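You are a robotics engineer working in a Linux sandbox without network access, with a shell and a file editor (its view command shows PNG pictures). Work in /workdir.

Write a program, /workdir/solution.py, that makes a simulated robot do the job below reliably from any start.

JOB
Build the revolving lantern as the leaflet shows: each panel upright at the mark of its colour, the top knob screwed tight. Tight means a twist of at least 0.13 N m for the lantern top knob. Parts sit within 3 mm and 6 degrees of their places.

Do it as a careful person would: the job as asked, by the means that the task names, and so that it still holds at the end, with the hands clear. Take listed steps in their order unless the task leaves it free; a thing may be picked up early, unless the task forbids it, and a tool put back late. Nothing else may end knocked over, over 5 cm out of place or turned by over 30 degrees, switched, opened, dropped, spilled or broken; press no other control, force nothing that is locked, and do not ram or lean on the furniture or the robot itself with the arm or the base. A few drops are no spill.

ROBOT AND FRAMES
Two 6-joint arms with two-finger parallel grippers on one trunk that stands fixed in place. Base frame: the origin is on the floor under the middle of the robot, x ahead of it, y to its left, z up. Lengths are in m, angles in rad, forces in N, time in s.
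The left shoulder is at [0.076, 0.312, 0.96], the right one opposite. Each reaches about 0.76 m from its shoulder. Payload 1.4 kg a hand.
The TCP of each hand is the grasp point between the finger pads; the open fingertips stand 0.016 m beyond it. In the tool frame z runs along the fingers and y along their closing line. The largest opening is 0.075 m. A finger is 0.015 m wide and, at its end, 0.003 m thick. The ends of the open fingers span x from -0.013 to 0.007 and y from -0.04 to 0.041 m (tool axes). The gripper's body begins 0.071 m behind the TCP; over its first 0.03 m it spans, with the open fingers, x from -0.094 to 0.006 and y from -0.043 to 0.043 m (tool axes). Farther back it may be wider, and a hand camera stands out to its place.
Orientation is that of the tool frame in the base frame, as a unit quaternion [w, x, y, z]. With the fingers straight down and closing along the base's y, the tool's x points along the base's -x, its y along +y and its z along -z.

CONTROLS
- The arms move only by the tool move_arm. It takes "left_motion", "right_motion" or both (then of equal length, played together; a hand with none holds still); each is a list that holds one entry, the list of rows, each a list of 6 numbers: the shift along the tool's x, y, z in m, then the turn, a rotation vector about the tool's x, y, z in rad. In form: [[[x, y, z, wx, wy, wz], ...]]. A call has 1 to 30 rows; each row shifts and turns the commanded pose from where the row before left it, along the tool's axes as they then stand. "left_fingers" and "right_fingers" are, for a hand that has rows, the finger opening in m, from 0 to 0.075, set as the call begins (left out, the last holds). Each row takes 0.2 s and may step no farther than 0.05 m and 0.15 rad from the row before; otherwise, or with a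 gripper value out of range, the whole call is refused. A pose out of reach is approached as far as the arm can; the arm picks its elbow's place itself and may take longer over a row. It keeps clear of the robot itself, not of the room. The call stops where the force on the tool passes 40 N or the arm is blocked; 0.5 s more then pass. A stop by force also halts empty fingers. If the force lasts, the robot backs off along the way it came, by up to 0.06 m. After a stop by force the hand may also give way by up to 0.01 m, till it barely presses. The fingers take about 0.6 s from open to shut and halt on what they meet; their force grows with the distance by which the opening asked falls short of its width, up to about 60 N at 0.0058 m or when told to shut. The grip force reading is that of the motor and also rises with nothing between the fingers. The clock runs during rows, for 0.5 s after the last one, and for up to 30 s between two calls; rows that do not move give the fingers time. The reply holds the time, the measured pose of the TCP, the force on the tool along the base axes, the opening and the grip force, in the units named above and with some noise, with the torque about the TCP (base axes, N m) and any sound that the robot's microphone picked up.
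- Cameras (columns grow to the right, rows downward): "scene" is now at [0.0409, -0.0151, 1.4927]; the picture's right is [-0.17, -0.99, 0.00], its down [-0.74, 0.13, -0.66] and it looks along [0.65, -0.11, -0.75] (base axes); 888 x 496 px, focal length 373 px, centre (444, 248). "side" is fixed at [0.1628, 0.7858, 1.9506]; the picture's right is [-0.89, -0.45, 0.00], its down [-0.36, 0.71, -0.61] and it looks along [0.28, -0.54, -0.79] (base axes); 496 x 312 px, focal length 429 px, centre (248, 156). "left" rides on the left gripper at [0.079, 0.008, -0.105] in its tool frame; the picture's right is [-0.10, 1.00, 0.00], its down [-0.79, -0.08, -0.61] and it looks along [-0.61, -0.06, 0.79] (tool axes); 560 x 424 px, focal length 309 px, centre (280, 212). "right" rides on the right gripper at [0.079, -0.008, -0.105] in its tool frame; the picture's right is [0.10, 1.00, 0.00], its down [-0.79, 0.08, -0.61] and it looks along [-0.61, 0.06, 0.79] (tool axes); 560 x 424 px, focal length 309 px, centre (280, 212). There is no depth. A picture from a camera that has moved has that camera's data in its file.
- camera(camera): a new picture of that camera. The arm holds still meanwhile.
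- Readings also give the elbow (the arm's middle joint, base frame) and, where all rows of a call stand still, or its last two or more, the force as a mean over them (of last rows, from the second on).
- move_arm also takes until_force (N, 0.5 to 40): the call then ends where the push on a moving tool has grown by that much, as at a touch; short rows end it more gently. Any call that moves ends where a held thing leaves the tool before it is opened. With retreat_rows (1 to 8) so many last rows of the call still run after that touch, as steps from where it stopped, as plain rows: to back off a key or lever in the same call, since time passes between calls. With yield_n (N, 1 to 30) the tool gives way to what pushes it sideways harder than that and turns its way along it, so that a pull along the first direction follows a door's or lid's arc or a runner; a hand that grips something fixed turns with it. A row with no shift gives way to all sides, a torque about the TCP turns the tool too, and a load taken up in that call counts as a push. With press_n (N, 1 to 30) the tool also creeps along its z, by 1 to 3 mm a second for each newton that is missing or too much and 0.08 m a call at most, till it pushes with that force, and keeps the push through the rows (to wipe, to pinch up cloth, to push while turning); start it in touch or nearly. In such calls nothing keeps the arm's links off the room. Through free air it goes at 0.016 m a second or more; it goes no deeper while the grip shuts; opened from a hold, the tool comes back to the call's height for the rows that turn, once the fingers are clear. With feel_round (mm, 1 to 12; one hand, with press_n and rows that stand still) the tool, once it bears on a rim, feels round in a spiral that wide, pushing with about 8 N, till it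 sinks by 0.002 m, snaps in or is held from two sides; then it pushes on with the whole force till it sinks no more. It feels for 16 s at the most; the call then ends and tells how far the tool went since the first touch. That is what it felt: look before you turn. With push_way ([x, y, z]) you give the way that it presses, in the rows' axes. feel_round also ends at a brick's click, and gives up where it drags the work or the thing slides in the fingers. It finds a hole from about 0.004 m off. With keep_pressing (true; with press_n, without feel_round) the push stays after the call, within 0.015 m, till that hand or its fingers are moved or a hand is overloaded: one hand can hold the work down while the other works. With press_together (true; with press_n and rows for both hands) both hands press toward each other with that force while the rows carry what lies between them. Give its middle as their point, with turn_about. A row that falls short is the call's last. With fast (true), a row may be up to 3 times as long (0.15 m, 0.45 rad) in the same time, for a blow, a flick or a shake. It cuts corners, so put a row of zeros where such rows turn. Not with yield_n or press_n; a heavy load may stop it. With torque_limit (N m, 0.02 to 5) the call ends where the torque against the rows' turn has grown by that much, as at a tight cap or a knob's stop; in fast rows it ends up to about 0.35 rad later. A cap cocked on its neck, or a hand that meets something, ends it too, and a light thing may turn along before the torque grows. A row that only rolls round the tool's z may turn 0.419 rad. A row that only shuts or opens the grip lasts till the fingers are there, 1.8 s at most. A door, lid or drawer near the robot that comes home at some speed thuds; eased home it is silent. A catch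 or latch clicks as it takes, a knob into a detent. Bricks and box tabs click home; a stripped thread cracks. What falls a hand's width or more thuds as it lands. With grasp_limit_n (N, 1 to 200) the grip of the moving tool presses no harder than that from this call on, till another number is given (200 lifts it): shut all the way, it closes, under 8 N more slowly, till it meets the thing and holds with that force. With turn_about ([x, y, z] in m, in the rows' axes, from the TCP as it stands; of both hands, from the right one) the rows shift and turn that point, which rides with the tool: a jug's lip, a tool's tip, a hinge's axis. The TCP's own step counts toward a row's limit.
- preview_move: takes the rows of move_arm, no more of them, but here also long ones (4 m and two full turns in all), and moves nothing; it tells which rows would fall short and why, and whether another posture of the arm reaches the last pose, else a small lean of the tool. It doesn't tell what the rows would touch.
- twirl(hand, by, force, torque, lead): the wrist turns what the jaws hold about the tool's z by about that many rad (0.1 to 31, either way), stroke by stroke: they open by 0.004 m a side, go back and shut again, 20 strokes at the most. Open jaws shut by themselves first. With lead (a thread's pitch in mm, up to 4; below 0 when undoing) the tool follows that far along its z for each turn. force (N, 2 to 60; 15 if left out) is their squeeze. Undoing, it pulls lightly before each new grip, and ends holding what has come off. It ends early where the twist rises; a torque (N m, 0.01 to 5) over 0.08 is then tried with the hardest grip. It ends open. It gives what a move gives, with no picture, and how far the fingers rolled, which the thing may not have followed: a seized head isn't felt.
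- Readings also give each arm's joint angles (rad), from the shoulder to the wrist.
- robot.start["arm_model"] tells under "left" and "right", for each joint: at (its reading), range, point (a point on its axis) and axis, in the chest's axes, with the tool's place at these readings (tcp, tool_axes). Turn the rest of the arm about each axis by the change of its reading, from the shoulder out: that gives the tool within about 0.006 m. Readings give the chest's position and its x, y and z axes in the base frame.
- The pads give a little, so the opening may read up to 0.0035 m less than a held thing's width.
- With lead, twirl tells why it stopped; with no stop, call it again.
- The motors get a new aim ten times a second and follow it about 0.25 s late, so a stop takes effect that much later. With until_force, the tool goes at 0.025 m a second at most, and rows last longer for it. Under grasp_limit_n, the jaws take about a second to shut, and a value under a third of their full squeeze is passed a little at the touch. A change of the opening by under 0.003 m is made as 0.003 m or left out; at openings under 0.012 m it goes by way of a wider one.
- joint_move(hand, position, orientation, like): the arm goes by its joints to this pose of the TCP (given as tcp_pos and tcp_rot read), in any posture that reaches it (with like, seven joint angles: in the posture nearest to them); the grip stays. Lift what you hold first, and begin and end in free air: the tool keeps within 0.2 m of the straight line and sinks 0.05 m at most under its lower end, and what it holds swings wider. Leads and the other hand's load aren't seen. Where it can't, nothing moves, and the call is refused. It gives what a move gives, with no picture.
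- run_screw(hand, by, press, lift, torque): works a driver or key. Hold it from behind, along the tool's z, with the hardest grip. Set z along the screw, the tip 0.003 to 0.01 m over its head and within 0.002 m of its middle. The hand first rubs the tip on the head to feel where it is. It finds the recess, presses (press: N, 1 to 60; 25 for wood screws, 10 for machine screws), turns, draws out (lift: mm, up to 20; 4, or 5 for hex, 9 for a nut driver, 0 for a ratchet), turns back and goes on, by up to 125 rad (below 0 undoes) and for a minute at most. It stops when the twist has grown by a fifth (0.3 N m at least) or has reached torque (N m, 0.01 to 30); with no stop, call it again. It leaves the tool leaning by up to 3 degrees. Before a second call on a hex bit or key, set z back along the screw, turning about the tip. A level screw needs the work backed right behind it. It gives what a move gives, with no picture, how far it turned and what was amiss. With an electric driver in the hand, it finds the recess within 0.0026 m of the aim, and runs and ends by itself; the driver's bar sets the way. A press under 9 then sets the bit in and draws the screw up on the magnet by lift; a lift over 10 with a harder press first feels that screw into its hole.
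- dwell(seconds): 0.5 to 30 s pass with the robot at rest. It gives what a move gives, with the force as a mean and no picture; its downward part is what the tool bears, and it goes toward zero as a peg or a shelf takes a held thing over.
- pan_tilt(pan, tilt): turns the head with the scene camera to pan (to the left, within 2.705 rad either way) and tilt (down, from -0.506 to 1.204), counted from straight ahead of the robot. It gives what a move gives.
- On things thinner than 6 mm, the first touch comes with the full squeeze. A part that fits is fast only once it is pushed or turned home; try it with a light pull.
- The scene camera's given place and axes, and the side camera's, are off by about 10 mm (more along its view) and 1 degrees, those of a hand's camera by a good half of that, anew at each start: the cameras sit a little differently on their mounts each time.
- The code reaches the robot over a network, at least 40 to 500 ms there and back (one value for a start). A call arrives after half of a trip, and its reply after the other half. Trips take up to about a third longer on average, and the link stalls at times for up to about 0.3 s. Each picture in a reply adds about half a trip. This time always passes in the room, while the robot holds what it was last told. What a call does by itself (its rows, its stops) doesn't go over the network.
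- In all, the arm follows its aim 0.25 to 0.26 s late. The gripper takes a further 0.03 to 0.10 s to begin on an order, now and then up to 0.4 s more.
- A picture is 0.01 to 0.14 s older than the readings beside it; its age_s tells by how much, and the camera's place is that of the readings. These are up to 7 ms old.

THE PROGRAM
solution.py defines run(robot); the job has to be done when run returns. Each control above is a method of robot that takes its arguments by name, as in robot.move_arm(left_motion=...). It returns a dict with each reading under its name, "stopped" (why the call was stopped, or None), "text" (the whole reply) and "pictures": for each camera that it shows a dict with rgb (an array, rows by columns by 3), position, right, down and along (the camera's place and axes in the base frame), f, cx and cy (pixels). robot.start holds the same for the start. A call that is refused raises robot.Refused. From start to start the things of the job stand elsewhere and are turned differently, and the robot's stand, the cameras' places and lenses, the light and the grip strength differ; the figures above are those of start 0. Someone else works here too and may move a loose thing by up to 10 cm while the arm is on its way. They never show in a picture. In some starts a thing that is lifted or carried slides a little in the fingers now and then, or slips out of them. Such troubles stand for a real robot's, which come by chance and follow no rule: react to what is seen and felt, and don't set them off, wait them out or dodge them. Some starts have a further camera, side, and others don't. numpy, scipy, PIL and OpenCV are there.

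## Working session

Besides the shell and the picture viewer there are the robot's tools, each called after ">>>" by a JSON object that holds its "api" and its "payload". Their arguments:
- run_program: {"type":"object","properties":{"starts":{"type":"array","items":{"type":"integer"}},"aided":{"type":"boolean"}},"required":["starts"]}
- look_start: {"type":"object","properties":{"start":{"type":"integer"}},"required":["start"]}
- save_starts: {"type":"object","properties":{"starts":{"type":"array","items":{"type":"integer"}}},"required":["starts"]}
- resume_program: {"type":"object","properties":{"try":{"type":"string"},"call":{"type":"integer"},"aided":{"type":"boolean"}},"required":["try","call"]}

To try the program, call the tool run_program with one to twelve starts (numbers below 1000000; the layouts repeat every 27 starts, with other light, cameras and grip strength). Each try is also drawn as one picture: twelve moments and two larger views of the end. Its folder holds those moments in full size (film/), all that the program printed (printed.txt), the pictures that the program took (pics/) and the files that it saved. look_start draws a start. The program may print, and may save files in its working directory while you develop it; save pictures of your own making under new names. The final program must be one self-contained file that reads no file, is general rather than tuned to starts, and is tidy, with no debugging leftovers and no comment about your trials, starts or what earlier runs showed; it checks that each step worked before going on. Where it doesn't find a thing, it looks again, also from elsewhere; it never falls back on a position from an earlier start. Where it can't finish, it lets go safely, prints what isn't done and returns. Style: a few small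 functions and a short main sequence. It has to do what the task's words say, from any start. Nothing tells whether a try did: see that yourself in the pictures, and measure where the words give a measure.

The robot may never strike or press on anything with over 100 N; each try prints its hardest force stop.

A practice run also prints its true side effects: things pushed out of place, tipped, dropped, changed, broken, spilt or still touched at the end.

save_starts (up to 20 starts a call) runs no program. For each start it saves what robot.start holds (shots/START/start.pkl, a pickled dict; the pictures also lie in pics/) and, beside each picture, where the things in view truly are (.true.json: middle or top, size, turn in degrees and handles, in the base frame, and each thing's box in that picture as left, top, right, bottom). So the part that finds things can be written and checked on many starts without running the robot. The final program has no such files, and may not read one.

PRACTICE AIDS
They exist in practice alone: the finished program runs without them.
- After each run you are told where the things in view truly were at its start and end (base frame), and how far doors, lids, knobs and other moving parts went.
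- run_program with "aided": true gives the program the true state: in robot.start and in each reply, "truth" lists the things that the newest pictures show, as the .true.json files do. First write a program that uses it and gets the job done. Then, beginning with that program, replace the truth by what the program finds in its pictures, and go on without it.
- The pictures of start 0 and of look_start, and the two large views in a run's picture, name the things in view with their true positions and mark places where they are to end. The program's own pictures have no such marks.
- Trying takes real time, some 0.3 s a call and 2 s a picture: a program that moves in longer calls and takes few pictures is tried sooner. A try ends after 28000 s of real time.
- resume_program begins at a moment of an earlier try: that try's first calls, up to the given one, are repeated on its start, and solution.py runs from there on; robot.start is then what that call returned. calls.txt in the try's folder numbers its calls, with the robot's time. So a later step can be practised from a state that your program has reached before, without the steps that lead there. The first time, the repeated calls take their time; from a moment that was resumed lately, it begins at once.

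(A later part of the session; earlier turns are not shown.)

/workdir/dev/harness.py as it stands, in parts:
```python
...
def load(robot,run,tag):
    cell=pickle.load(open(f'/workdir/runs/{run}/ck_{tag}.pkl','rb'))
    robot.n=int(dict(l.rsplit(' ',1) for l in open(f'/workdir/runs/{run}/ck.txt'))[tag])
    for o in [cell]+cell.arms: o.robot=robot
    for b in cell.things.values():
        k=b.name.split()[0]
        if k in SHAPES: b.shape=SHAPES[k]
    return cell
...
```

```bash
cd /workdir; cat src/p7_handling.py src/p8_job.py
```

```text
# ---------------------------------------------------------------- taking and putting

# How a part is held: at which points (the best first), how wide it is there, how far beyond the TCP the point lies
# (all in mm), after how many degrees round its axis it offers the same sides again, and the grip's force.
Grip = namedtuple("Grip", "points width depth period force")
GRIPS = {
    "base": Grip([(0, 0, 168), (0, 0, 179)], 5.8, 6, 15, 200),
    "light": Grip([(0, 0, 14)], 30, 11, 15, 25),
    "drum": Grip([(0, 0, 63.5)], 15.8, 9, 15, 30),
    "post": Grip([(0, 0, z) for z in (117, 105, 127)], 18, 2, 90, 200),
    "panel": Grip([(x, 0, 111) for x in (0, -15, 15, -30, 30)], 4.1, 3, 180, 200),
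    "roof": Grip([(0, 0, 20)], 23.8, 9, 15, 200),
    "knob": Grip([(0, 0, 9)], 25.2, 10, 15, 200),
    "tip": Grip([(0, 0, 144)], 30, 11, 180, 10),
}
BACK = frame(p=(0, 0, -0.05))
Plan = namedtuple("Plan", "arm part grasp goal lift drop")


def grasps(part):
    """Poses of the tool, in the part's frame, with the closing line level and the fingers at various slants; their ranks."""
    grip, T = GRIPS[kind(part)], part.pose
    lines = rz(degrees(0, 360, grip.period))[:, :, 1] @ T[:3, :3].T
    R = rz(heading(lines[np.abs(lines[:, 2]) < 0.2]) - np.pi / 2)[:, None] @ ry(np.pi - degrees(-50, 76, 5))
    points = apply(T, np.array(grip.points) * MM)
    poses = inverse(T) @ frame(R, points[:, None, None] - R[..., 2] * grip.depth * MM)
    return poses.reshape(-1, 4, 4), np.indices(poses.shape[:3])[0].ravel()


def stations(T, rise):
    """The tool's poses at a place, on the way back along the fingers and on the way straight up."""
    return np.stack([T, T @ frame(p=BACK[:3, 3] / 2), T @ BACK, shifted(T, rise / 2 * UP), shifted(T, rise * UP)], -3)


def slant(T):
    """How far the fingers are from pointing straight down."""
    return np.pi - lean(T)


def options(cell, part, goals, lift, drop):
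    """The arms, grasps and goals for a part that are in reach, the easiest first."""
    holders, found = [arm for arm in cell.arms if arm.held is part], []
    held, rank = (inverse(part.local)[None], np.zeros(1)) if holders else grasps(part)
    for arm in holders or [arm for arm in cell.arms if not arm.held]:
        leeway = np.ones(1) if holders else arm.leeway(stations(part.pose @ held, lift)).min(-1)
        near = np.flatnonzero(leeway > 0.01)
        if len(near) and len(goals):
            put = goals[:, None] @ held[near]
            leeway = np.minimum(leeway[near], arm.leeway(stations(put, drop)).min(-1))
            cost = 0.15 / (np.clip(leeway, 0, 0.5) + 0.1) + 0.3 * slant(put) + 0.06 * rank[near]
            found += [(cost[i, j], arm, held[near[j]], goals[i]) for i, j in np.argwhere(leeway > 0.01)]
    return [option[1:] for option in sorted(found, key=lambda option: option[0])]


def plan_move(cell, part, goals, lift, drop):
    """A way to take the part and put it at one of the goals that is in reach and clear of things, or None."""
    width, known = GRIPS[kind(part)].width * MM, {}
    carried = [body for arm in cell.arms for body in arm.hand.family()]
    others = cKDTree(skin([body for body in cell.apart_from(part) if body not in carried]))
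    own = cKDTree(skin(part.family()))

    def room(arm, T, rise, opening, obstacles, slack):
        key = arm, opening, obstacles, (T.round(3) + 0.0).tobytes()
        if key not in known:
            arm.spread_fingers(opening)
            q = joints(arm.root, stations(T, rise))
            known[key] = arm.clearance(q[:1], obstacles, 0.01, slack, False)[0]
            if known[key] >= 0.006:
                known[key] = arm.clearance(q[:5 if rise else 3], obstacles, 0.01, slack, False).min()
            arm.spread_fingers(arm.width)
        return known[key]

    def can_take(arm, T, margin):
        return (room(arm, T, 0, width + 0.022, others, 0.004) >= margin
                and room(arm, T, 0, width + 0.022, own, 0.008) >= margin)

    reachable = options(cell, part, goals, lift, drop)
    for margin in (0.01, 0.006):
        for arm, grasp, goal in reachable:
            if ((arm.held or can_take(arm, part.pose @ grasp, margin))
                    and room(arm, goal @ grasp, drop, width + 0.008, others, 0.005) >= margin):
                return Plan(arm, part, grasp, goal, lift, drop)
    return None


def reach_for(cell, plan):
    """Look at the part from close by and, if it is where the plan has it, put the open fingers round it."""
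    arm, part = plan.arm, plan.part
    cell.make_room(arm)
    planned, thing = part.pose @ plan.grasp, part.parent or part
    cell.travel(arm, planned @ BACK, fingers=GRIPS[kind(part)].width * MM + 0.022, rest=1)
    view = cell.view(arm)
    seen = cell.refit(view, thing)
    change = gap(planned, part.pose @ plan.grasp)
    print(" reach", part.name, arm.name, "tilt", round(slant(planned) / DEG), "change", show(change), round(cell.share, 2))
    cell.debug(view, f"reach {part.name}")
    if not seen or norm(change[:3]) > 0.018 or norm(change[3:]) > 12 * DEG:
        find_again(cell, thing)
        raise Trouble(f"the {part.name} is not where it was")
    arm.line(part.pose @ plan.grasp @ frame(p=(0, 0, -0.025)))
    arm.settle(part.pose @ plan.grasp, 1.5 * MM, planned[:3, 2])


def pick(cell, plan):
    """Take the part and lift it."""
    arm, part, grip = plan.arm, plan.part, GRIPS[kind(plan.part)]
    reach_for(cell, plan)
    arm.set_fingers(0, grip.force)
    if not -3.5 * MM < arm.width - grip.width * MM < 2 * MM or arm.width < 1.5 * MM:
        let_go(arm, 0.022)
        raise Trouble(f"the fingers missed the {part.name}")
    arm.take(part)
    part.local = shifted(inverse(plan.grasp), (part.local @ plan.grasp)[:3, 3] * [1, 0, 1])
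    arm.line(shifted(arm.pose, (plan.lift + 0.003) * UP), 0.008)


def let_go(arm, extra=0.008, parent=None):
    """Open the fingers and draw the hand back along them."""
    arm.give(parent)
    arm.set_fingers(arm.width + extra + 0.002)
    arm.line(arm.pose @ BACK)


def set_down(cell, plan):
    """Carry the held part to its goal on the table, and see how it has come to rest."""
    arm, at = plan.arm, plan.goal @ inverse(plan.part.local)
    cell.travel(arm, shifted(at, plan.drop * UP))
    arm.settle(shifted(at, 0.005 * UP), 2 * MM)
    arm.line(shifted(at, -0.003 * UP), 0.004)
    let_go(arm, 0.012)
    find_again(cell, plan.part)


def show(d):
    return (d * np.repeat([1e3, 1 / DEG], 3)).round(1)


# ---------------------------------------------------------------- fitting a part to the lantern

LEANS = turn(np.array([(a, b, 0) for a in (0, -1, 1) for b in (0, -1, 1)]) * 3.5 * DEG)


def posts_of(base):
    return [part for part in base.children if kind(part) == "post"]


def leaning(base):
    return [post for post in posts_of(base) if lean(post.local) > 2.2 * DEG]


def see_posts(cell, views):
    """Fit the lantern's posts to the views: each stands upright, or leans as far as its hole lets it."""
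    for post in posts_of(cell.things["base"]):
        before, tries = post.local, []
        for n, R in enumerate(LEANS):
            post.local = frame(R, before[:3, 3])
            spread = 1.5 if n else 0.4
            match = fit(views, [Play([post], post.pose, (0.01, 0.01, 0.01, spread, spread, 1))], cell.world(), (8, 4, 2))
            tries.append((match.found[post] if n else 1.2 * match.found[post] + 15, post.local))
            if n == 0 and (match.share(post) > 0.85 or match.count(post) < 40):
                break
        post.local = frame(max(tries, key=lambda item: item[0])[1][:3, :3], before[:3, 3])
        if post not in leaning(post.parent):
            post.local = frame(p=before[:3, 3])


class Fitting:
    """One hand leads a part down onto its seat in the lantern while the other hand's camera watches."""

    def __init__(self, cell, plan):
        self.cell, self.arm, self.part, self.base = cell, plan.arm, plan.part, cell.things["base"]
        self.watcher, = (arm for arm in cell.arms if arm is not plan.arm)
        self.seat, self.top, self.watching = inverse(self.base.pose) @ plan.goal, plan.drop, None

    def tool(self, height, aside=(0, 0)):
        """The tool's pose that holds the part so high over its seat."""
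        return self.base.pose @ self.seat @ frame(p=(*aside, height)) @ inverse(self.part.local)

    def miss(self):
        return gap(self.base.pose @ self.seat, self.part.pose)

    def watch(self, height):
        """Bring the watcher to where it sees the part's foot at this height, across the other camera's line of sight."""
        cell, watcher, at = self.cell, self.watcher, self.tool(height)
        foot, corners = at @ self.part.local, self.part.shape.corners
        swept = [self.arm.skin_at(T) for T in stations(self.tool(0), self.top)]
        poses = cell.vantages(watcher, foot[:3, 3], 0.22, 0.4, 0.035, *swept)
        if not len(poses):
            raise Trouble("there is no place to watch from")
        eyes = (poses @ watcher.mount)[:, :3, 3] - foot[:3, 3]
        hand = [Body("hand", body.shape, at @ body.local) for body in self.arm.fingers + self.arm.knuckles]
        cost = np.abs(unit(eyes) @ unit((at @ self.arm.mount)[:3, 3] - foot[:3, 3])) + 0.8 * unit(eyes)[:, 2] ** 2
        cost += 4 * norm(eyes) + 0.15 * norm(joints(watcher.root, poses) - watcher.q)
        cost -= 2 * unhidden(eyes + foot[:3, 3], apply(foot, corners[corners[:, 2] < 3 * MM]), cell.apart_from(self.part) + hand)
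        cell.travel(watcher, poses[cost.argmin()], 0.025, fingers=0.075, rest=1)
        view, before = cell.view(watcher), self.base.middle
        cell.debug(view, "watch")
        if not cell.refit(view, self.base) or norm(self.base.middle - before) > 0.025:
            find_again(cell, self.base)
            raise Trouble("the lantern is not where it was")
        self.watching = view.pose

    def sight(self):
        """See with both cameras where the lantern stands and how the part lies; tell how much of the part is seen."""
        views, middle = [self.cell.view(self.arm), self.cell.view(self.watcher)], frame(p=self.base.middle)
        views[1].pose = self.watching
        before = self.part.local, self.base.pose, views[1].pose
        for reaches in (14, 7, 3.5, 2, 2), WIDE:
            slip = Play([self.part], self.arm.pose, (3, 1, 3, 2, 3, 2))
            plays = [Play([self.base, views[1]], middle, (6, 6, 3, 0.5, 0.5, 1)), on_table(self.base, (2, 2, 0.5, 0.2, 0.2, 1.5)),
                     slip if self.arm.held else Play([self.part], self.part.pose, (2, 2, 4, 2, 2, 2))]
            match = fit(views, plays, self.cell.world(), reaches)
            if min(match.share(self.base), match.share(self.part)) > 0.6:
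                break
        self.watching = views[1].pose
        miss = self.miss()
        see_posts(self.cell, views)
        print("  sight", round(match.share(self.base), 2), round(match.share(self.part), 2), "slid", show(gap(inverse(before[0]), inverse(self.part.local))),
              "base", show(gap(before[1], self.base.pose))[:3], "miss", show(miss), [float(round(lean(b.local) / DEG, 1)) for b in posts_of(self.base)])
        self.cell.debug(views, f"sight {self.part.name}")
        if match.share(*self.base.family()) < 0.4:
            raise Trouble("the lantern is not where it was")
        if self.arm.held and leaning(self.base):
            raise Trouble("a post leans")
        return match.share(self.part)

    def align(self, height):
        for _ in range(4):
            self.arm.settle(self.tool(height), 1.5 * MM, tries=2)
            if self.sight() < 0.3:
                raise Trouble(f"the {self.part.name} is not to be seen in the fingers")
            if norm(self.miss()[:2]) < 2 * MM and norm(self.miss()[3:]) < 1.2 * DEG:
                return

    def poke(self, height, aside):
        """Feel down past the rim at this height, and stop as soon as the part is pushed aside. True if it got past."""
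        self.arm.settle(self.tool(height + 4 * MM, aside), 0.8 * MM, tries=5)
        start, through = self.miss(), max(height - 4.5 * MM, 2.6 * MM)
        for depth in (1, 3.5, 6, 8.5):
            self.arm.line(self.tool(height - depth * MM, aside), 0.003)
            miss = self.miss()
            if miss[2] < through or norm(miss[:2] - start[:2]) > 2.5 * MM:
                break
        print("  poke", round(height * 1e3), show(start)[:3], depth, show(miss))
        return miss[2] < through

    def enter(self, height):
        """Get the part past the rim at this height; where it lands on the rim, lift it and try a little aside."""
        for n in range(12):
            if n % 2 == 0:
                self.align(height + 7 * MM)
            if self.poke(height, 0.35 * MM * np.sqrt(n) * rz(2.4 * n)[:2, 0]):
                return
        raise Trouble(f"the {self.part.name} does not go in")

    def wiggle(self, height):
        """Press toward this height while circling, which frees a part that has wedged."""
        self.arm.follow([self.tool(height, 2 * MM * R[:2, 0]) for R in rz(degrees(0, 361, 60))] + [self.tool(height)], 0.005)

    def lower(self, height):
        """Lead the part down in short steps, as long as it follows."""
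        step = 0.008
        while self.miss()[2] > height + 3 * MM:
            top = self.miss()[2]
            aim = max(top - step, height - 3 * MM)
            self.arm.line(self.tool(aim), 0.005)
            step = min(1.5 * step, 0.02)
            if self.miss()[2] > max((top + aim) / 2, height + 3 * MM):
                self.wiggle(self.miss()[2] - 0.008)
                print("  wiggled", round(aim * 1e3), show(self.miss()))
                step = 0.008
                if self.miss()[2] > top - 2.5 * MM:
                    return

    def lead_in(self, rims):
        """Bring the held part over the lantern and down past its rims onto its seat; failing that, back up."""
        self.watch(rims[0])
        self.cell.travel(self.arm, self.tool(self.top), 0.012)
        try:
            self.sight()
            if self.top > rims[0] + 0.03:
                self.align(self.top - 0.012)
            for rim in rims:
                self.enter(rim)
            if rims[-1] > 0.05:
                self.lower(rims[-1] - 0.025)
                self.sight()
            self.lower(0)
            print("  down", show(self.miss()))
            if self.miss()[2] > 6 * MM:
                raise Trouble(f"the {self.part.name} sticks")
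        except Trouble:
            self.arm.line(shifted(self.arm.pose, max(self.top - self.miss()[2], 0) * UP), 0.008)
            raise

    def release(self):
        """Let go of the part, and check that it sits on its seat."""
        self.arm.line(self.tool(self.miss()[2] - 0.005), 0.005)
        let_go(self.arm, parent=self.base)
        self.part.local = self.seat @ frame(p=max(self.miss()[2], 0) * UP)
        seen, miss = self.sight(), self.miss()
        if seen < 0.35 or norm(miss[:2]) > 3 * MM or miss[2] > 3.5 * MM or norm(miss[3:5]) > 5 * DEG:
            raise Trouble(f"the {self.part.name} does not sit right")
        if kind(self.part) != "post" or self.part not in leaning(self.base):
            self.part.local = self.seat
# ---------------------------------------------------------------- making things ready for a step

# A step of the leaflet: the part, its seats on the base (all alike), how far it is lifted from where it rests,
# how high over its seat it is clear of the lantern, and at which heights it meets a rim on its way down.
Step = namedtuple("Step", "name seats lift clear rims")
SPIN, QUARTERS = rz(degrees(0, 360, 15)), rz(degrees(0, 360, 90))
BEST_SPOT, BEST_HEADING = np.array([0.37, -0.02]), -5 * DEG


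def free_poses(cell, thing, poses, margin):
    """Those of the poses at which the thing is on the table and clear of all else."""
    carried = [body for arm in cell.arms for body in arm.hand.family()]
    others = cKDTree(skin([body for body in cell.apart_from(thing) if body not in carried]))
    points = apply(inverse(thing.pose), skin(thing.family()))
    points = points[np.unique(np.round(points / 0.008), axis=0, return_index=True)[1]]
    inset = np.clip(np.ptp(points[:, :2], axis=0).max() / 2, 0.035, 0.06)
    return (T for T in poses if apply(T, thing.shape.middle)[0] > cell.table_edge + inset
            and np.isinf(others.query(apply(T, points), distance_upper_bound=margin)[0]).all())


def way_between(A, B, lift):
    """Poses on the straight way from A to B, so much higher."""
    d = gap(A, B)
    return shifted(A @ nudge(np.linspace(0, 1, int(norm(d[:3]) / 0.01 + norm(d[3:]) / 0.15) + 2)[:, None] * d), lift * UP)


def shift_holder(cell, holder, handles, poses, lifts):
    """Take a holder by one of the handles and move it straight to the first of the poses that it can get to."""
    for pose in itertools.islice(free_poses(cell, holder, poses, 0.012), 40):
        ways = {lift: way_between(holder.pose, pose, lift)[1:] for lift in lifts}
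        lifts_free = [lift for lift, way in ways.items() if len(list(free_poses(cell, holder, way, 0.006))) == len(way)]
        for lift, handle in itertools.product(lifts_free[:1], handles):
            local = inverse(holder.pose) @ handle.pose
            plan = plan_move(cell, handle, (pose @ local)[None], lift, lift)
            if plan:
                print("shift", holder.name, "by", handle.name, show(gap(holder.pose, pose)), lift)
                pick(cell, plan)
                plan.arm.line(shifted(plan.goal @ plan.grasp, lift * UP), 0.01)
                plan.arm.line(shifted(plan.goal @ plan.grasp, -0.003 * UP), 0.005, rest=1)
                let_go(plan.arm, 0.02)
                if handle is not holder:
                    holder.pose = handle.pose @ inverse(local)
                    handle.attach(holder)
                holder.pose = resting(holder.shape, upright(holder.pose)[:3, :3], holder.middle)
                find_again(cell, holder)
                return


def awkwardness(cell, T):
    """How ill a pose of the lantern suits the arms."""
    reach = np.min([norm(T[..., :2, 3] - arm.root[:2]) for arm in cell.arms], axis=0)
    askew = np.abs(wrap(heading(T[..., :3, 0]) - BEST_HEADING, np.pi / 2))
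    return 0.5 * norm(T[..., :2, 3] - BEST_SPOT) + 0.25 * askew + 2 * np.maximum(reach - 0.40, 0)


def place_lantern(cell, gain=0.05):
    """Move the lantern by its rod to where the hands get at it from all sides, if that is better by so much."""
    base = cell.things["base"]
    now = heading(base.pose[:3, 0])
    spots = np.mgrid[0.3:0.5:0.01, -0.16:0.2:0.015, TABLE:1].reshape(3, -1).T
    poses = frame(rz(now - wrap(now - BEST_HEADING, np.pi / 2) + np.array([0, -8, 8]) * DEG)[:, None], spots).reshape(-1, 4, 4)
    cost = awkwardness(cell, poses)
    order = [i for i in np.argsort(cost) if cost[i] < awkwardness(cell, base.pose) - gain]
    shift_holder(cell, base, [base], poses[order], (0.01, 0.045))


def straighten_posts(cell):
    """Pinch the top of each leaning post toward where it should be, which lets it fall upright again."""
    base = cell.things["base"]
    for post in leaning(base):
        R = max(QUARTERS, key=lambda R: R[:, 1] @ post.local[:3, 2])
        across = R[:, 0] * (R[:, 0] @ post.local[:3, 2]) * 0.144
        tip = Body("tip", post.shape, frame(R, post.local[:3, 3] + across), base)
        try:
            plan = plan_move(cell, tip, tip.pose[None], 0, 0)
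            if not plan:
                raise Trouble("a leaning post is out of reach")
            reach_for(cell, plan)
        finally:
            base.children.remove(tip)
        plan.arm.set_fingers(0.016, GRIPS["tip"].force)
        let_go(plan.arm, 0.02)
        post.local = frame(p=post.local[:3, 3])


def rests(cell, part, turns):
    """Free places for the part on the table, near the arms."""
    spots = np.mgrid[0.3:0.56:0.04, -0.3:0.31:0.05].reshape(2, -1).T
    spots = spots[np.argsort(norm(spots - [0.42, 0]))]
    free = free_poses(cell, part, [resting(part.shape, np.eye(3), spot) for spot in spots], 0.04)
    return np.array([resting(part.shape, R, T[:3, 3]) for T in itertools.islice(free, 12) for R in turns]).reshape(-1, 4, 4)


def regrasp(cell, part, lift):
    """Put the part down where it is easier to take: standing if it can be stood up, else lying nearer by."""
    for turns in (SPIN[::2], LYING):
        plan = plan_move(cell, part, rests(cell, part, turns), lift, 0.025)
        if plan:
            print("regrasp", part.name, plan.arm.name, round(slant(part.pose @ plan.grasp) / DEG), round(slant(plan.goal @ plan.grasp) / DEG))
            if not plan.arm.held:
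                pick(cell, plan)
            set_down(cell, plan)
            return
    raise Trouble(f"the {part.name} is out of reach")


# ---------------------------------------------------------------- the job

def leaflet():
    """The steps in their order."""
    yield Step("light", frame(SPIN, (0, -0.026, 0.018)), 0.02, 0.005, [0.004])
    yield Step("drum", frame(SPIN, (0, 0, 0.062)), 0.02, 0.118, [0.064])
    for k, R in enumerate(QUARTERS):
        yield Step(f"post {k + 1}", frame(QUARTERS, R @ (0.056, 0.056, 0.010)), 0.02, 0.012, [0.011])
    for colour in ("green", "yellow", "blue", "red"):
        seats = frame(QUARTERS[MARKS[colour]]) @ frame(QUARTERS[1::2], (0.056, 0, 0.0235))
        yield Step(colour, seats, 0.026, 0.135, [0.1345, 0.1195])
    yield Step("roof", frame(QUARTERS, (0, 0, 0.143)), 0.02, 0.037, [0.036, 0.015])


def try_step(cell, step):
    part, base = cell.things[step.name], cell.things["base"]
    look_over(cell)
    straighten_posts(cell)
    place_lantern(cell)
    lift = step.clear + 0.01 if part.parent is base else step.lift
    plan = plan_move(cell, part, base.pose @ step.seats, lift, step.clear + 0.02)
    if not plan:
        regrasp(cell, part, lift)
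        return False
    if not plan.arm.held:
        pick(cell, plan)
    fitting = Fitting(cell, plan)
    fitting.lead_in(step.rims)
    fitting.release()
    return True


def persist(cell, action, *details, tries=8):
    """Repeat an action till it tells that it is done, as long as there are tries left."""
    for _ in range(tries):
        try:
            if action(cell, *details) is not False:
                return True
        except Trouble as trouble:
            print(f"Trying again: {trouble}.")
    return False
```

```bash
cd /workdir; cat dev/lib.py dev/harness.py dev/go.py dev/tile.py dev/mock.py dev/truthworld.py solution.py; cat /tmp/t4.py /tmp/t10.py; ls
```

```text
import glob,sys,pickle,json,time
for _f in sorted(glob.glob('/workdir/src/p*.py')): exec(compile(open(_f).read(),_f,'exec'))
from sheet import sheet
np.set_printoptions(precision=4,suppress=True,linewidth=170)
def draw(view,bodies,others=[],S=1,flip=True,box=None,creases=True):
    im=cv2.resize(view.image.astype(np.uint8),None,fx=S,fy=S,interpolation=cv2.INTER_CUBIC)
    for b in bodies:
        o=Outline(view,[b],[x for x in bodies+others if x is not b],creases)
        for p in o.pixels:
            x,y=(p*S).astype(int);im[y:y+2,x:x+2]=(255,0,255)
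    if box is not None:
        x,y,w=[int(v*S) for v in box];im=im[max(y,0):y+w,max(x,0):x+w]
    return np.ascontiguousarray(im[::-1,::-1] if flip else im)
PAL=np.array([(90,160,160),(200,30,30),(170,130,70),(110,60,40),(255,160,0),(255,255,255),(255,255,0),(0,200,0),(0,0,255),(60,60,60),(255,0,255)],np.uint8)
def classes(view,flip=True):
    im=PAL[view.looks.argmax(0)];return np.ascontiguousarray(im[::-1,::-1] if flip else im)
NAMES={'lantern base':'base','battery tea light':'light','paper fish drum':'drum','grooved post':'post','carp panel':'red','moon panel':'yellow','lotus panel':'green','boat panel':'blue','lantern roof':'roof','lantern top knob':'knob','slotted block':'rack','post block':'stand'}
def truth_bodies(s):
    T={}
    for f in glob.glob(f'/workdir/shots/{s%27}/pics/*.true.json')+glob.glob(f'/workdir/shots/{s%27+27}/pics/*.true.json'):
        for t in json.load(open(f))['things']: T[(t['name'],tuple(t['centre']))]=t
    out=[]
    for (n,c),t in sorted(T.items()):
        R=rz(t['yaw']*DEG);n=NAMES[n]
        if n=='knob': R=R@ry(-np.pi/2)
        out.append(Body(n,SHAPES[n],frame(R,np.array(c)-R@SHAPES[n].middle)))
    return out
"""dev only: checkpoints, overlays, truth"""
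import lib,os
from lib import *
from spy import Spy
def debug(cell,views,label):
    r=cell.robot
    for view in (views if isinstance(views,list) else [views]):
        n=len(r.shots);r.shots.append(label)
        os.makedirs('v',exist_ok=True)
        pickle.dump(dict(label=f'{n} {label} call {r.n}',jpg=cv2.imencode('.png',view.image.astype(np.uint8))[1],f=view.f,pose=view.pose,tint=view.table_tint,truth=r.truth,bodies=[(b.name,b.pose,b.parent.name if b.parent else None) for b in cell.things.values()],arms=[(a.q,a.width,a.mount) for a in cell.arms]),open(f'v/{n:03d}.pkl','wb'))
        open('views.txt','a').write(f'{n} {label} call {r.n}\n')
lib.Cell.debug=debug
def wrap_robot(robot):
    r=Spy(robot);r.shots=[];return r
def save(cell,tag):
    r=cell.robot
    for o in [cell]+cell.arms: o.robot=None
    pickle.dump(cell,open(f'ck_{tag}.pkl','wb'))
    for o in [cell]+cell.arms: o.robot=r
    print(f'== {tag}: call {r.n}, {r.t:.0f} s, cpu {time.process_time():.0f}')
    open('ck.txt','a').write(f'{tag} {r.n}\n')
def load(robot,run,tag):
    cell=pickle.load(open(f'/workdir/runs/{run}/ck_{tag}.pkl','rb'))
    robot.n=int(dict(l.rsplit(' ',1) for l in open(f'/workdir/runs/{run}/ck.txt'))[tag])
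    for o in [cell]+cell.arms: o.robot=robot
    for b in cell.things.values():
        k=b.name.split()[0]
        if k in SHAPES: b.shape=SHAPES[k]
    return cell
def truth(cell,*names):
    base=[t for t in cell.robot.truth or [] if t['name']=='lantern base']
    for t in cell.robot.truth or []:
        if NAMES.get(t['name']) in names and base:
            d=(np.array(t['centre'])-base[0]['centre'])@rz(base[0]['yaw']*DEG)*1e3
            if norm(d[:2])<130: print('  TRUE',NAMES[t['name']],d[:2].round() if t is not base[0] else t['centre'],t['yaw']-base[0]['yaw']*(t is not base[0]),t.get('tilt'),(np.array(t.get('foot_top_z'))*1e3-740).round())
"""dev only: run the steps from a checkpoint on"""
from harness import *
def go(robot,run=None,tag=None,until=None,tries=6):
    robot=wrap_robot(robot)
    if run: c=load(robot,run,tag)
    else:
        c=Cell(robot);raise_arms(c)
        if not persist(c,survey,tries=3): print('FAILED survey');return
        save(c,'survey')
    steps=list(leaflet());names=[s.name for s in steps]
    for step in steps[names.index(tag)+1 if tag in names else 0:]:
        ok=persist(c,try_step,step,tries=tries)
        truth(c,'base',*([kind(c.things[step.name]),step.name] if step.name not in ('post 1','post 2','post 3') else []))
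        if not ok: print('FAILED',step.name);return
        save(c,step.name)
        if step.name==until: break
    return c
"""python3 tile.py RUN START|- n,n,n [x,y,w]: the program's views with the model drawn in"""
from lib import *
def tile(ims,cols=3,w=600,out='/tmp/a.jpg'):
    ims=[cv2.imread(f) if isinstance(f,str) else f for f in ims]
    ims=[cv2.resize(i,(w,int(i.shape[0]*w/i.shape[1])),interpolation=cv2.INTER_AREA) for i in ims]
    h=max(i.shape[0] for i in ims);ims=[np.pad(i,((0,h-i.shape[0]),(0,0),(0,0))) for i in ims]
    while len(ims)%cols: ims.append(ims[0]*0)
    cv2.imwrite(out,np.vstack([np.hstack(ims[i:i+cols]) for i in range(0,len(ims),cols)]),[1,90])
def rundir(run,s='-'): return glob.glob(f'/workdir/runs/{int(run):03d}_start'+(s if s!='-' else '*'))[0]
def scene(d,n):
    from mock import cell_for
    k=pickle.load(open(f'{d}/v/{int(n):03d}.pkl','rb'));rgb=cv2.imdecode(k['jpg'],1)
    v=View(dict(rgb=rgb,f=k['f'],cx=rgb.shape[1]/2,cy=rgb.shape[0]/2),k['pose'],k['tint'])
    c=cell_for(0);c.things={n:Body(n,SHAPES[n.split()[0]],T) for n,T,p in k['bodies'] if n.split()[0] in SHAPES}
    for a,(q,w,m) in zip(c.arms,k['arms']): a.width=w;a.mount=m;a.stand_at(chain(a.root,q)[-1])
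    for n,T,p in k['bodies']:
        if p in c.things: c.things[n].attach(c.things[p])
    return k,v,c
if __name__=='__main__':
    d=rundir(*sys.argv[1:3]);ims=[]
    for n in sys.argv[3].split(','):
        k,v,c=scene(d,n);S=2;box=None
        if len(sys.argv)>4:
            name,w=sys.argv[4].split(',')[:2];w=int(w);S=max(2,round(600/w));z=float((sys.argv[4].split(',')+[0])[2])
            p=v.project(apply(c.things[name].pose,np.array([0,0,z*MM])));box=(*np.clip(p-w/2,0,v.size-w),w)
        im=draw(v,list(c.things.values()),[b for a in c.arms for b in a.bodies()],S=S,flip=v.size[0]<600,box=box)[...,::-1].copy()
        cv2.putText(im,k['label'],(5,25),0,0.8,(0,255,255),2);ims.append(im)
    cols=min(len(ims),3) if len(ims)!=4 else 2
    tile(ims,cols,min({1:1120,2:800,3:600}[cols],ims[0].shape[1]))
from lib import *
class Dummy: pass
def cell_for(s):
    r=Dummy();r.start=pickle.load(open(f'/workdir/shots/{s}/start.pkl','rb'))
    c=Cell(r);k=0
    B=truth_bodies(s)
    for b in B:
        if b.name=='post': k+=1;b.name=f'post {k}'
        c.things[b.name]=b
    for b in B:
        if b.name.startswith('post'): b.attach(c.things['stand'])
        if b.name in MARKS: b.attach(c.things['rack'])
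    for a in c.arms: a.stand_at(chain(a.root,a.parking)[-1]);a.aim=a.reading
    return c
from lib import *
import json
def shapes(g=G):
    return {'lantern base':base_shape(g),'battery tea light':light_shape(g),'paper fish drum':drum_shape(g),'grooved post':post_shape(g),'carp panel':panel_shape('red',g),'moon panel':panel_shape('yellow',g),'lotus panel':panel_shape('green',g),'boat panel':panel_shape('blue',g),'lantern roof':roof_shape(g),'lantern top knob':knob_shape(g),'slotted block':rack_shape(g),'post block':stand_shape(g)}
SH=shapes()
FING=[finger_shape(s) for s in (1,-1)]
def truth_bodies(s):
    T={}
    for f in glob.glob(f'/workdir/shots/{s%27}/pics/*.true.json')+glob.glob(f'/workdir/shots/{s%27+27}/pics/*.true.json'):
        for t in json.load(open(f))['things']: T[(t['name'],tuple(t['centre']))]=t
    out=[]
    for (n,c),t in sorted(T.items()):
        R=rz(t['yaw']*DEG)
        if 'knob' in n: R=R@ry(-np.pi/2)
        out.append(Body(n,SH[n],frame(R,np.array(c)-R@SH[n].middle)))
    return out
def hand_bodies(T,w):
    return [Body('finger',FING[i],T@frame(p=(0,s*w/2,0))) for i,s in enumerate((1,-1))]+[Body('palm',PALM,T)]+[Body('palm',KNUCKLE,T@frame(p=(0,s*(w/2+.013),0))) for s in (1,-1)]
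import sys;sys.path.insert(0,'/workdir/dev')
from go import *
def run(robot):
    go(robot,'024_start30','yellow')
import sys;sys.path.insert(0,'/workdir/dev')
from mock import *
for s in range(27):
    c=cell_for(s);out=[]
    for n,b in c.things.items():
        if n in('rack','stand'): continue
        p=plan_move(c,b,b.pose[None],0.02,0.02)
        d=min(norm((b.middle-a.root)[:2]) for a in c.arms)
        if p is None: out.append(f'{n}@{d:.3f}:NONE({len(options(c,b,b.pose[None],.02,.02))})')
        elif d>0.64: out.append(f'{n}@{d:.3f}:{slant(p.goal@p.grasp)/DEG:.0f}')
    P=lambda n:'%s(%.2f,%.2f,%d)'%(n,*c.things[n].middle[:2],wrap(heading(c.things[n].pose[:3,0]),np.pi)/DEG)
    print(s,P('base'),P('rack'),P('stand'),*out,flush=True)
import sys;sys.path.insert(0,'/workdir/dev')
from tile import *
for run in (23,24,25):
  d=rundir(run);L=[l.split() for l in open(d+'/views.txt')]
  S=[int(l[0]) for l in L if l[1]=='sight' and l[2] in list(MARKS)+['roof']][::2]
  for n in S:
    k,v,c=scene(d,n);k2,v2,_=scene(d,n+1);base=c.things['base']
    for post in posts_of(base):
        p=post.local[:3,3];res=[]
        for i,R in enumerate(LEANS):
            post.local=frame(R,p);sp=1.5 if i else .4
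            m=fit([v,v2],[Play([post],post.pose,(.01,.01,.01,sp,sp,1))],c.world(),(8,4,2))
            res.append((round(float(m.share(post)),2),int(m.found[post]),round(float(lean(post.local)/DEG),1)))
            if i==0 and (m.share(post)>.85 or m.count(post)<40): break
        post.local=frame(p=p)
        alt=[r for r in res[1:] if r[2]>2.2]
        if alt and (max(alt)[0]>res[0][0]-.03 or max(r[1] for r in alt)>res[0][1]): print(run,n,post.name,res[0],max(alt),max(alt,key=lambda r:r[1]))
dev
old
pics
runs
shots
solution.py
src
start0
```

```bash
cd /workdir; cat dev/spy.py; ls runs/025_start30 runs/025_start30/film; cat runs/025_start30/ck.txt; tail -30 runs/025_start30/printed.txt; ls runs/025_start30/pics | tail -5; python3 - <<'E'
import json,glob
for s in range(27):
    T={}
    for f in glob.glob(f'/workdir/shots/{s}/pics/*.true.json'):
        for t in json.load(open(f))['things']: T[t['name']]=t
    k=T.get('lantern top knob')
    if k: print(s,k['centre'],k['yaw'],k.get('size'),k.get('tilt'), T['lantern base']['centre'][:2])
E
```

```text
"""records pictures, model state and calls of a run for later study"""
import pickle,time,numpy as np
class Spy:
    def __init__(s,robot): s.r=robot;s.start=robot.start;s.Refused=robot.Refused;s.n=0;s.truth=None;s.t=0
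    def __getattr__(s,name):
        f=getattr(s.r,name)
        def g(**k):
            r=f(**k);s.n+=1;s.last=r
            if r.get('truth'): s.truth=r['truth']
            s.t=r.get('time_s',s.t)
            return r
        return g
runs/025_start30:
calls.txt
ck.txt
ck_blue.pkl
ck_red.pkl
ck_roof.pkl
film
film.png
pics
printed.txt
solution.py
v
views.txt

runs/025_start30/film:
00_0s.png
01_62s.png
02_108s.png
03_146s.png
04_216s.png
05_302s.png
06_425s.png
07_584s.png
08_807s.png
09_941s.png
10_1093s.png
11_1207s.png
blue 539
red 619
roof 664
  sight 0.7 0.81 slid [-0.8 -0.3  0.3  5.6  0.3 -1.9] base [-0.3 -4.5 -0.2] miss [  2.3 -10.5 153.4  -5.2   0.4   0.6] [0.0, 0.0, 0.0, 0.0]
  sight 0.69 0.86 slid [ 1.8  0.6 -0.  -0.2 -0.5 -0.8] base [1.5 0.6 0.2] miss [  2.2  -2.7 140.9  -0.2   0.1  -0.9] [0.0, 0.0, 3.5, 0.0]
Trying again: a post leans.
 [base 0.73/371 3] [stand 0.94/66 4] [rack 0.83/73 12] [roof 0.98/120 1] [knob 0.62/2 1]
 reach tip left tilt 15 change [-2.3  1.2 -0.6  0.2 -0.4  0.1] 0.73
  sight 0.69 0.82 slid [-2.7 -0.2 -2.5  0.2  0.6  0.4] base [ 3.2 -2.1  0.6] miss [  3.5   0.7 153.5   0.2   0.9   0.9] [0.0, 0.0, 0.0, 0.0]
  sight 0.65 0.85 slid [ 1.3  0.4 -0.6 -0.1 -0.4 -0.6] base [-0.3  0.9  0.5] miss [  2.   -1.2 140.    0.1  -0.   -0.5] [0.0, 0.0, 0.0, 0.0]
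  sight 0.66 0.85 slid [-0.1 -0.1 -0.   0.   0.   0.1] base [-0.3 -0.3  0.1] miss [  0.7   0.7 141.9   0.1  -0.2   0. ] [0.0, 0.0, 0.0, 0.0]
  poke 134 [  0.8   0.4 138. ] 6 [  0.2   0.4 127.9   0.2   0.1   0. ]
  sight 0.56 0.85 slid [ 0.1  0.2  0.  -0.  -0.1 -0.2] base [ 1.3 -0.1  0.5] miss [ -0.6   0.4 125.9   0.    0.2  -0.2] [0.0, 0.0, 0.0, 0.0]
  poke 120 [ -0.3  -1.3 124.1] 6 [  0.4  -0.7 112.2   0.   -0.1   0.2]
  sight 0.66 0.89 slid [ 0.6  0.1 -0.7 -0.2 -0.1 -0.2] base [ 0.2 -0.  -0.6] miss [-0.4 -0.3 92.3 -0.  -0.1 -0. ] [0.0, 0.0, 0.0, 0.0]
  down [-0.6 -1.4  1.3 -0.7  0.3 -0.1]
  sight 0.83 0.9 slid [ 0.9 -0.2  1.7 -0.2 -0.1 -0.1] base [ 0.5 -1.8  0.1] miss [-0.8  0.1 -0.4  0.2  0.1  0.1] [0.0, 0.0, 0.0, 0.0]
  TRUE base [0.375, -0.046, 0.83] 175.0 0 [  0. 180.]
  TRUE red [ -1. -57.] -181.0 0 [ 24. 143.]
== red: call 619, 1124 s, cpu 45
 [base 0.72/397 5] [stand 0.94/66 4] [rack 0.83/73 12] [roof 0.98/120 1] [knob 0.65/2 1]
 reach roof left tilt 25 change [-1.  -0.1  0.6 -0.3 -0.4  0. ] 0.95
  sight 0.88 0.9 slid [ 1.  -0.4  0.4 -2.8 -0.1 -5.6] base [-3.8  4.2  2.6] miss [-6.5  5.6 47.6  1.4  0.8 -7.2] [0.0, 0.0, 0.0, 0.0]
  sight 0.93 0.91 slid [-0.   0.   0.1 -0.1 -0.  -0. ] base [1.5 3.  0. ] miss [ 0.3  3.8 43.5  0.3 -0.2  0.4] [0.0, 0.0, 0.0, 0.0]
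  sight 0.87 0.91 slid [ 0. -0. -0. -0. -0. -0.] base [ 0.8  0.5 -0.1] miss [ 0.6  0.3 42.6  0.1 -0.2  0.1] [0.0, 0.0, 0.0, 0.0]
  poke 36 [ 0.2 -0.5 39.2] 6 [-0.9  0.2 28.3  0.2  0.2 -0.1]
  sight 0.0 0.94 slid [ 0. -0.  0. -0. -0. -0.] base [-1.3 -0.6  0.3] miss [-1.2  0.1 20.2 -0.2  0.2  0.2] [0.0, 0.0, 0.0, 0.0]
  poke 15 [-1.2 -0.3 18.2] 6 [ 0.1 -1.3  8.9 -0.1 -0.  -0. ]
  down [ 0.3 -0.3  1.6 -0.1 -0.2  0.1]
  sight 0.68 0.98 slid [ 0.4 -0.1 -0.  -0.  -0.  -0.1] base [0.5 0.5 0.2] miss [ 0.3 -0.   1.7 -0.  -0.   0.1] [0.0, 0.0, 0.0, 0.0]
  TRUE base [0.375, -0.046, 0.83] 175.0 0 [  0. 180.]
  TRUE roof [ 0. -1.] -90.0 0 [144. 168.]
== roof: call 664, 1206 s, cpu 58
700_right.png
714_left.json
714_left.png
715_right.json
715_right.png
0 [0.448, -0.138, 0.753] -6.0 [0.026, 0.026, 0.033] 89 [0.485, 0.062]
1 [0.617, -0.029, 0.753] -25.0 [0.026, 0.026, 0.033] 89 [0.468, -0.008]
2 [0.528, -0.071, 0.753] -159.0 [0.026, 0.026, 0.033] 89 [0.463, 0.077]
3 [0.522, -0.072, 0.753] -172.0 [0.026, 0.026, 0.033] 89 [0.559, 0.107]
4 [0.357, -0.07, 0.753] -89.0 [0.026, 0.026, 0.033] 89 [0.53, 0.134]
5 [0.706, 0.007, 0.753] -58.0 [0.026, 0.026, 0.033] 89 [0.492, 0.013]
6 [0.623, -0.134, 0.753] -141.0 [0.026, 0.026, 0.033] 89 [0.452, 0.004]
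7 [0.626, -0.209, 0.753] -106.0 [0.026, 0.026, 0.033] 89 [0.473, 0.053]
8 [0.462, -0.151, 0.753] -94.0 [0.026, 0.026, 0.033] 89 [0.468, 0.061]
9 [0.648, -0.2, 0.753] -66.0 [0.026, 0.026, 0.033] 89 [0.495, -0.112]
10 [0.551, -0.21, 0.753] 139.0 [0.026, 0.026, 0.033] 89 [0.538, -0.01]
11 [0.716, -0.115, 0.753] -63.0 [0.026, 0.026, 0.033] 89 [0.549, 0.019]
12 [0.649, -0.081, 0.753] -43.0 [0.026, 0.026, 0.033] 89 [0.403, -0.124]
13 [0.627, -0.102, 0.753] -51.0 [0.026, 0.026, 0.033] 89 [0.497, -0.03]
14 [0.55, -0.374, 0.753] -69.0 [0.026, 0.026, 0.033] 89 [0.475, -0.008]
15 [0.589, -0.122, 0.753] 148.0 [0.026, 0.026, 0.033] 89 [0.496, 0.043]
16 [0.738, -0.189, 0.753] 117.0 [0.026, 0.026, 0.033] 89 [0.529, 0.052]
17 [0.568, -0.194, 0.753] 119.0 [0.026, 0.026, 0.033] 89 [0.498, -0.049]
18 [0.62, -0.09, 0.753] 168.0 [0.026, 0.026, 0.033] 89 [0.573, 0.136]
19 [0.405, -0.073, 0.753] -5.0 [0.026, 0.026, 0.033] 89 [0.522, 0.173]
20 [0.59, -0.311, 0.753] -104.0 [0.026, 0.026, 0.033] 89 [0.465, -0.083]
21 [0.706, -0.284, 0.753] -134.0 [0.026, 0.026, 0.033] 89 [0.498, -0.046]
22 [0.525, -0.103, 0.753] 125.0 [0.026, 0.026, 0.033] 89 [0.548, 0.084]
23 [0.653, -0.113, 0.753] -97.0 [0.026, 0.026, 0.033] 89 [0.497, -0.04]
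24 [0.624, 0.036, 0.753] -13.0 [0.026, 0.026, 0.033] 89 [0.518, 0.211]
25 [0.64, -0.203, 0.753] -138.0 [0.026, 0.026, 0.033] 89 [0.482, 0.002]
26 [0.634, -0.149, 0.753] 51.0 [0.026, 0.026, 0.033] 89 [0.54, -0.005]
```

```bash
cd /workdir; python3 - <<'E'
import cv2
a=cv2.imread('start0/pics/000_scene.png');print(a.shape)
E
ls runs/025_start30/pics | grep -i json | tail -3; cat runs/025_start30/calls.txt | tail -5; cat start0/pics/000_scene.json | head -40
```

```text
(496, 888, 3)
700_right.json
714_left.json
715_right.json
660 1203.4 s move_arm
661 1204.5 s move_arm
662 1205.9 s move_arm
663 1206.2 s camera
664 1206.5 s camera
{"position": [0.0409, -0.0151, 1.4927], "right": [-0.1706, -0.9853, 0.0], "down": [-0.7393, 0.128, -0.6611], "along": [0.6514, -0.1128, -0.7503], "f": 373.2, "cx": 444.0, "cy": 248.0, "age_s": 0.048}
```

View /workdir/runs/025_start30/film/11_1207s.png

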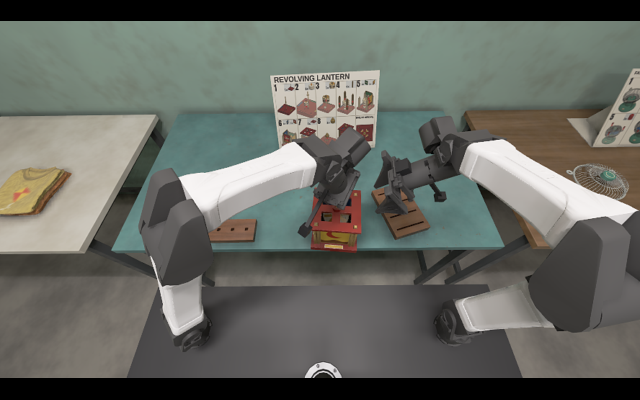

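```bash
cd /workdir; cat /tmp/t6.py; cat runs/025_start30/views.txt | tr '\n' ';'; echo; cat runs/024_start30/views.txt | grep -E "green|yellow" | tr '\n' ';'
```

```text
import sys;sys.path.insert(0,'/workdir/dev')
from tile import *
ims=[]
for n in (7,9,11):
    k,v,c=scene(rundir(25),n);k2,v2,_=scene(rundir(25),n+1)
    base=c.things['base'];part=c.things[k['label'].split()[2]];arm=c.arms[1];arm.take(part)
    seat=min((base.pose@s for s in [st for st in leaflet() if st.name==part.name][0].seats),key=lambda T:norm(gap(T,part.pose)[3:]));seat=inverse(base.pose)@seat
    print(n,show(gap(base.pose@seat,part.pose)),'lean base',lean(base.pose)/DEG,base.pose[:3,3], 'watcher',show(gap(c.arms[0].pose@c.arms[0].mount,v2.pose)))
    P,B=part.pose,base.pose
    for vv in (v2,v):
        part.pose,base.pose=P,B
        for r in range(2): m=fit([vv],[Play([part],frame(p=part.middle),(5,5,5,3,3,3))],c.world(),(8,5,3.5,2,2))
        for r in range(2): m2=fit([vv],[Play([base],frame(p=base.middle),(5,5,5,3,3,3))],c.world(),(8,5,3.5,2,2))
        print('  ',show(gap(P,part.pose)),round(m.share(part),2),show(gap(B,base.pose)),round(m2.share(*base.family()),2),'miss',show(gap(base.pose@seat,part.pose)))
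        if n==7: ims.append(draw(vv,list(c.things.values()),[b for a in c.arms for b in a.bodies()],S=3,box=(130,0,300))[...,::-1].copy())
    for t in k['truth']:
        if t['name'] in('boat panel','lantern base'): print('  ',t)
tile(ims,2,900)
0 look over call 486;1 reach blue call 488;2 watch call 495;3 sight blue call 498;4 sight blue call 498;5 sight blue call 502;6 sight blue call 502;7 sight blue call 513;8 sight blue call 513;9 sight blue call 517;10 sight blue call 517;11 sight blue call 520;12 sight blue call 520;13 sight blue call 528;14 sight blue call 528;15 sight blue call 539;16 sight blue call 539;17 look over call 542;18 reach red call 544;19 watch call 552;20 sight red call 555;21 sight red call 555;22 sight red call 559;23 sight red call 559;24 look over call 563;25 reach tip call 565;26 watch call 573;27 sight red call 576;28 sight red call 576;29 sight red call 580;30 sight red call 580;31 sight red call 584;32 sight red call 584;33 sight red call 595;34 sight red call 595;35 sight red call 607;36 sight red call 607;37 sight red call 619;38 sight red call 619;39 look over call 622;40 reach roof call 624;41 watch call 631;42 sight roof call 634;43 sight roof call 634;44 sight roof call 638;45 sight roof call 638;46 sight roof call 642;47 sight roof call 642;48 sight roof call 650;49 sight roof call 650;50 sight roof call 664;51 sight roof call 664;
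108 reach green call 385;110 sight green call 396;111 sight green call 396;112 sight green call 400;113 sight green call 400;114 sight green call 410;115 sight green call 410;116 sight green call 420;117 sight green call 420;118 sight green call 432;119 sight green call 432;121 reach yellow call 437;123 sight yellow call 448;124 sight yellow call 448;125 sight yellow call 452;126 sight yellow call 452;127 sight yellow call 462;128 sight yellow call 462;129 sight yellow call 471;130 sight yellow call 471;131 sight yellow call 483;132 sight yellow call 483;
```

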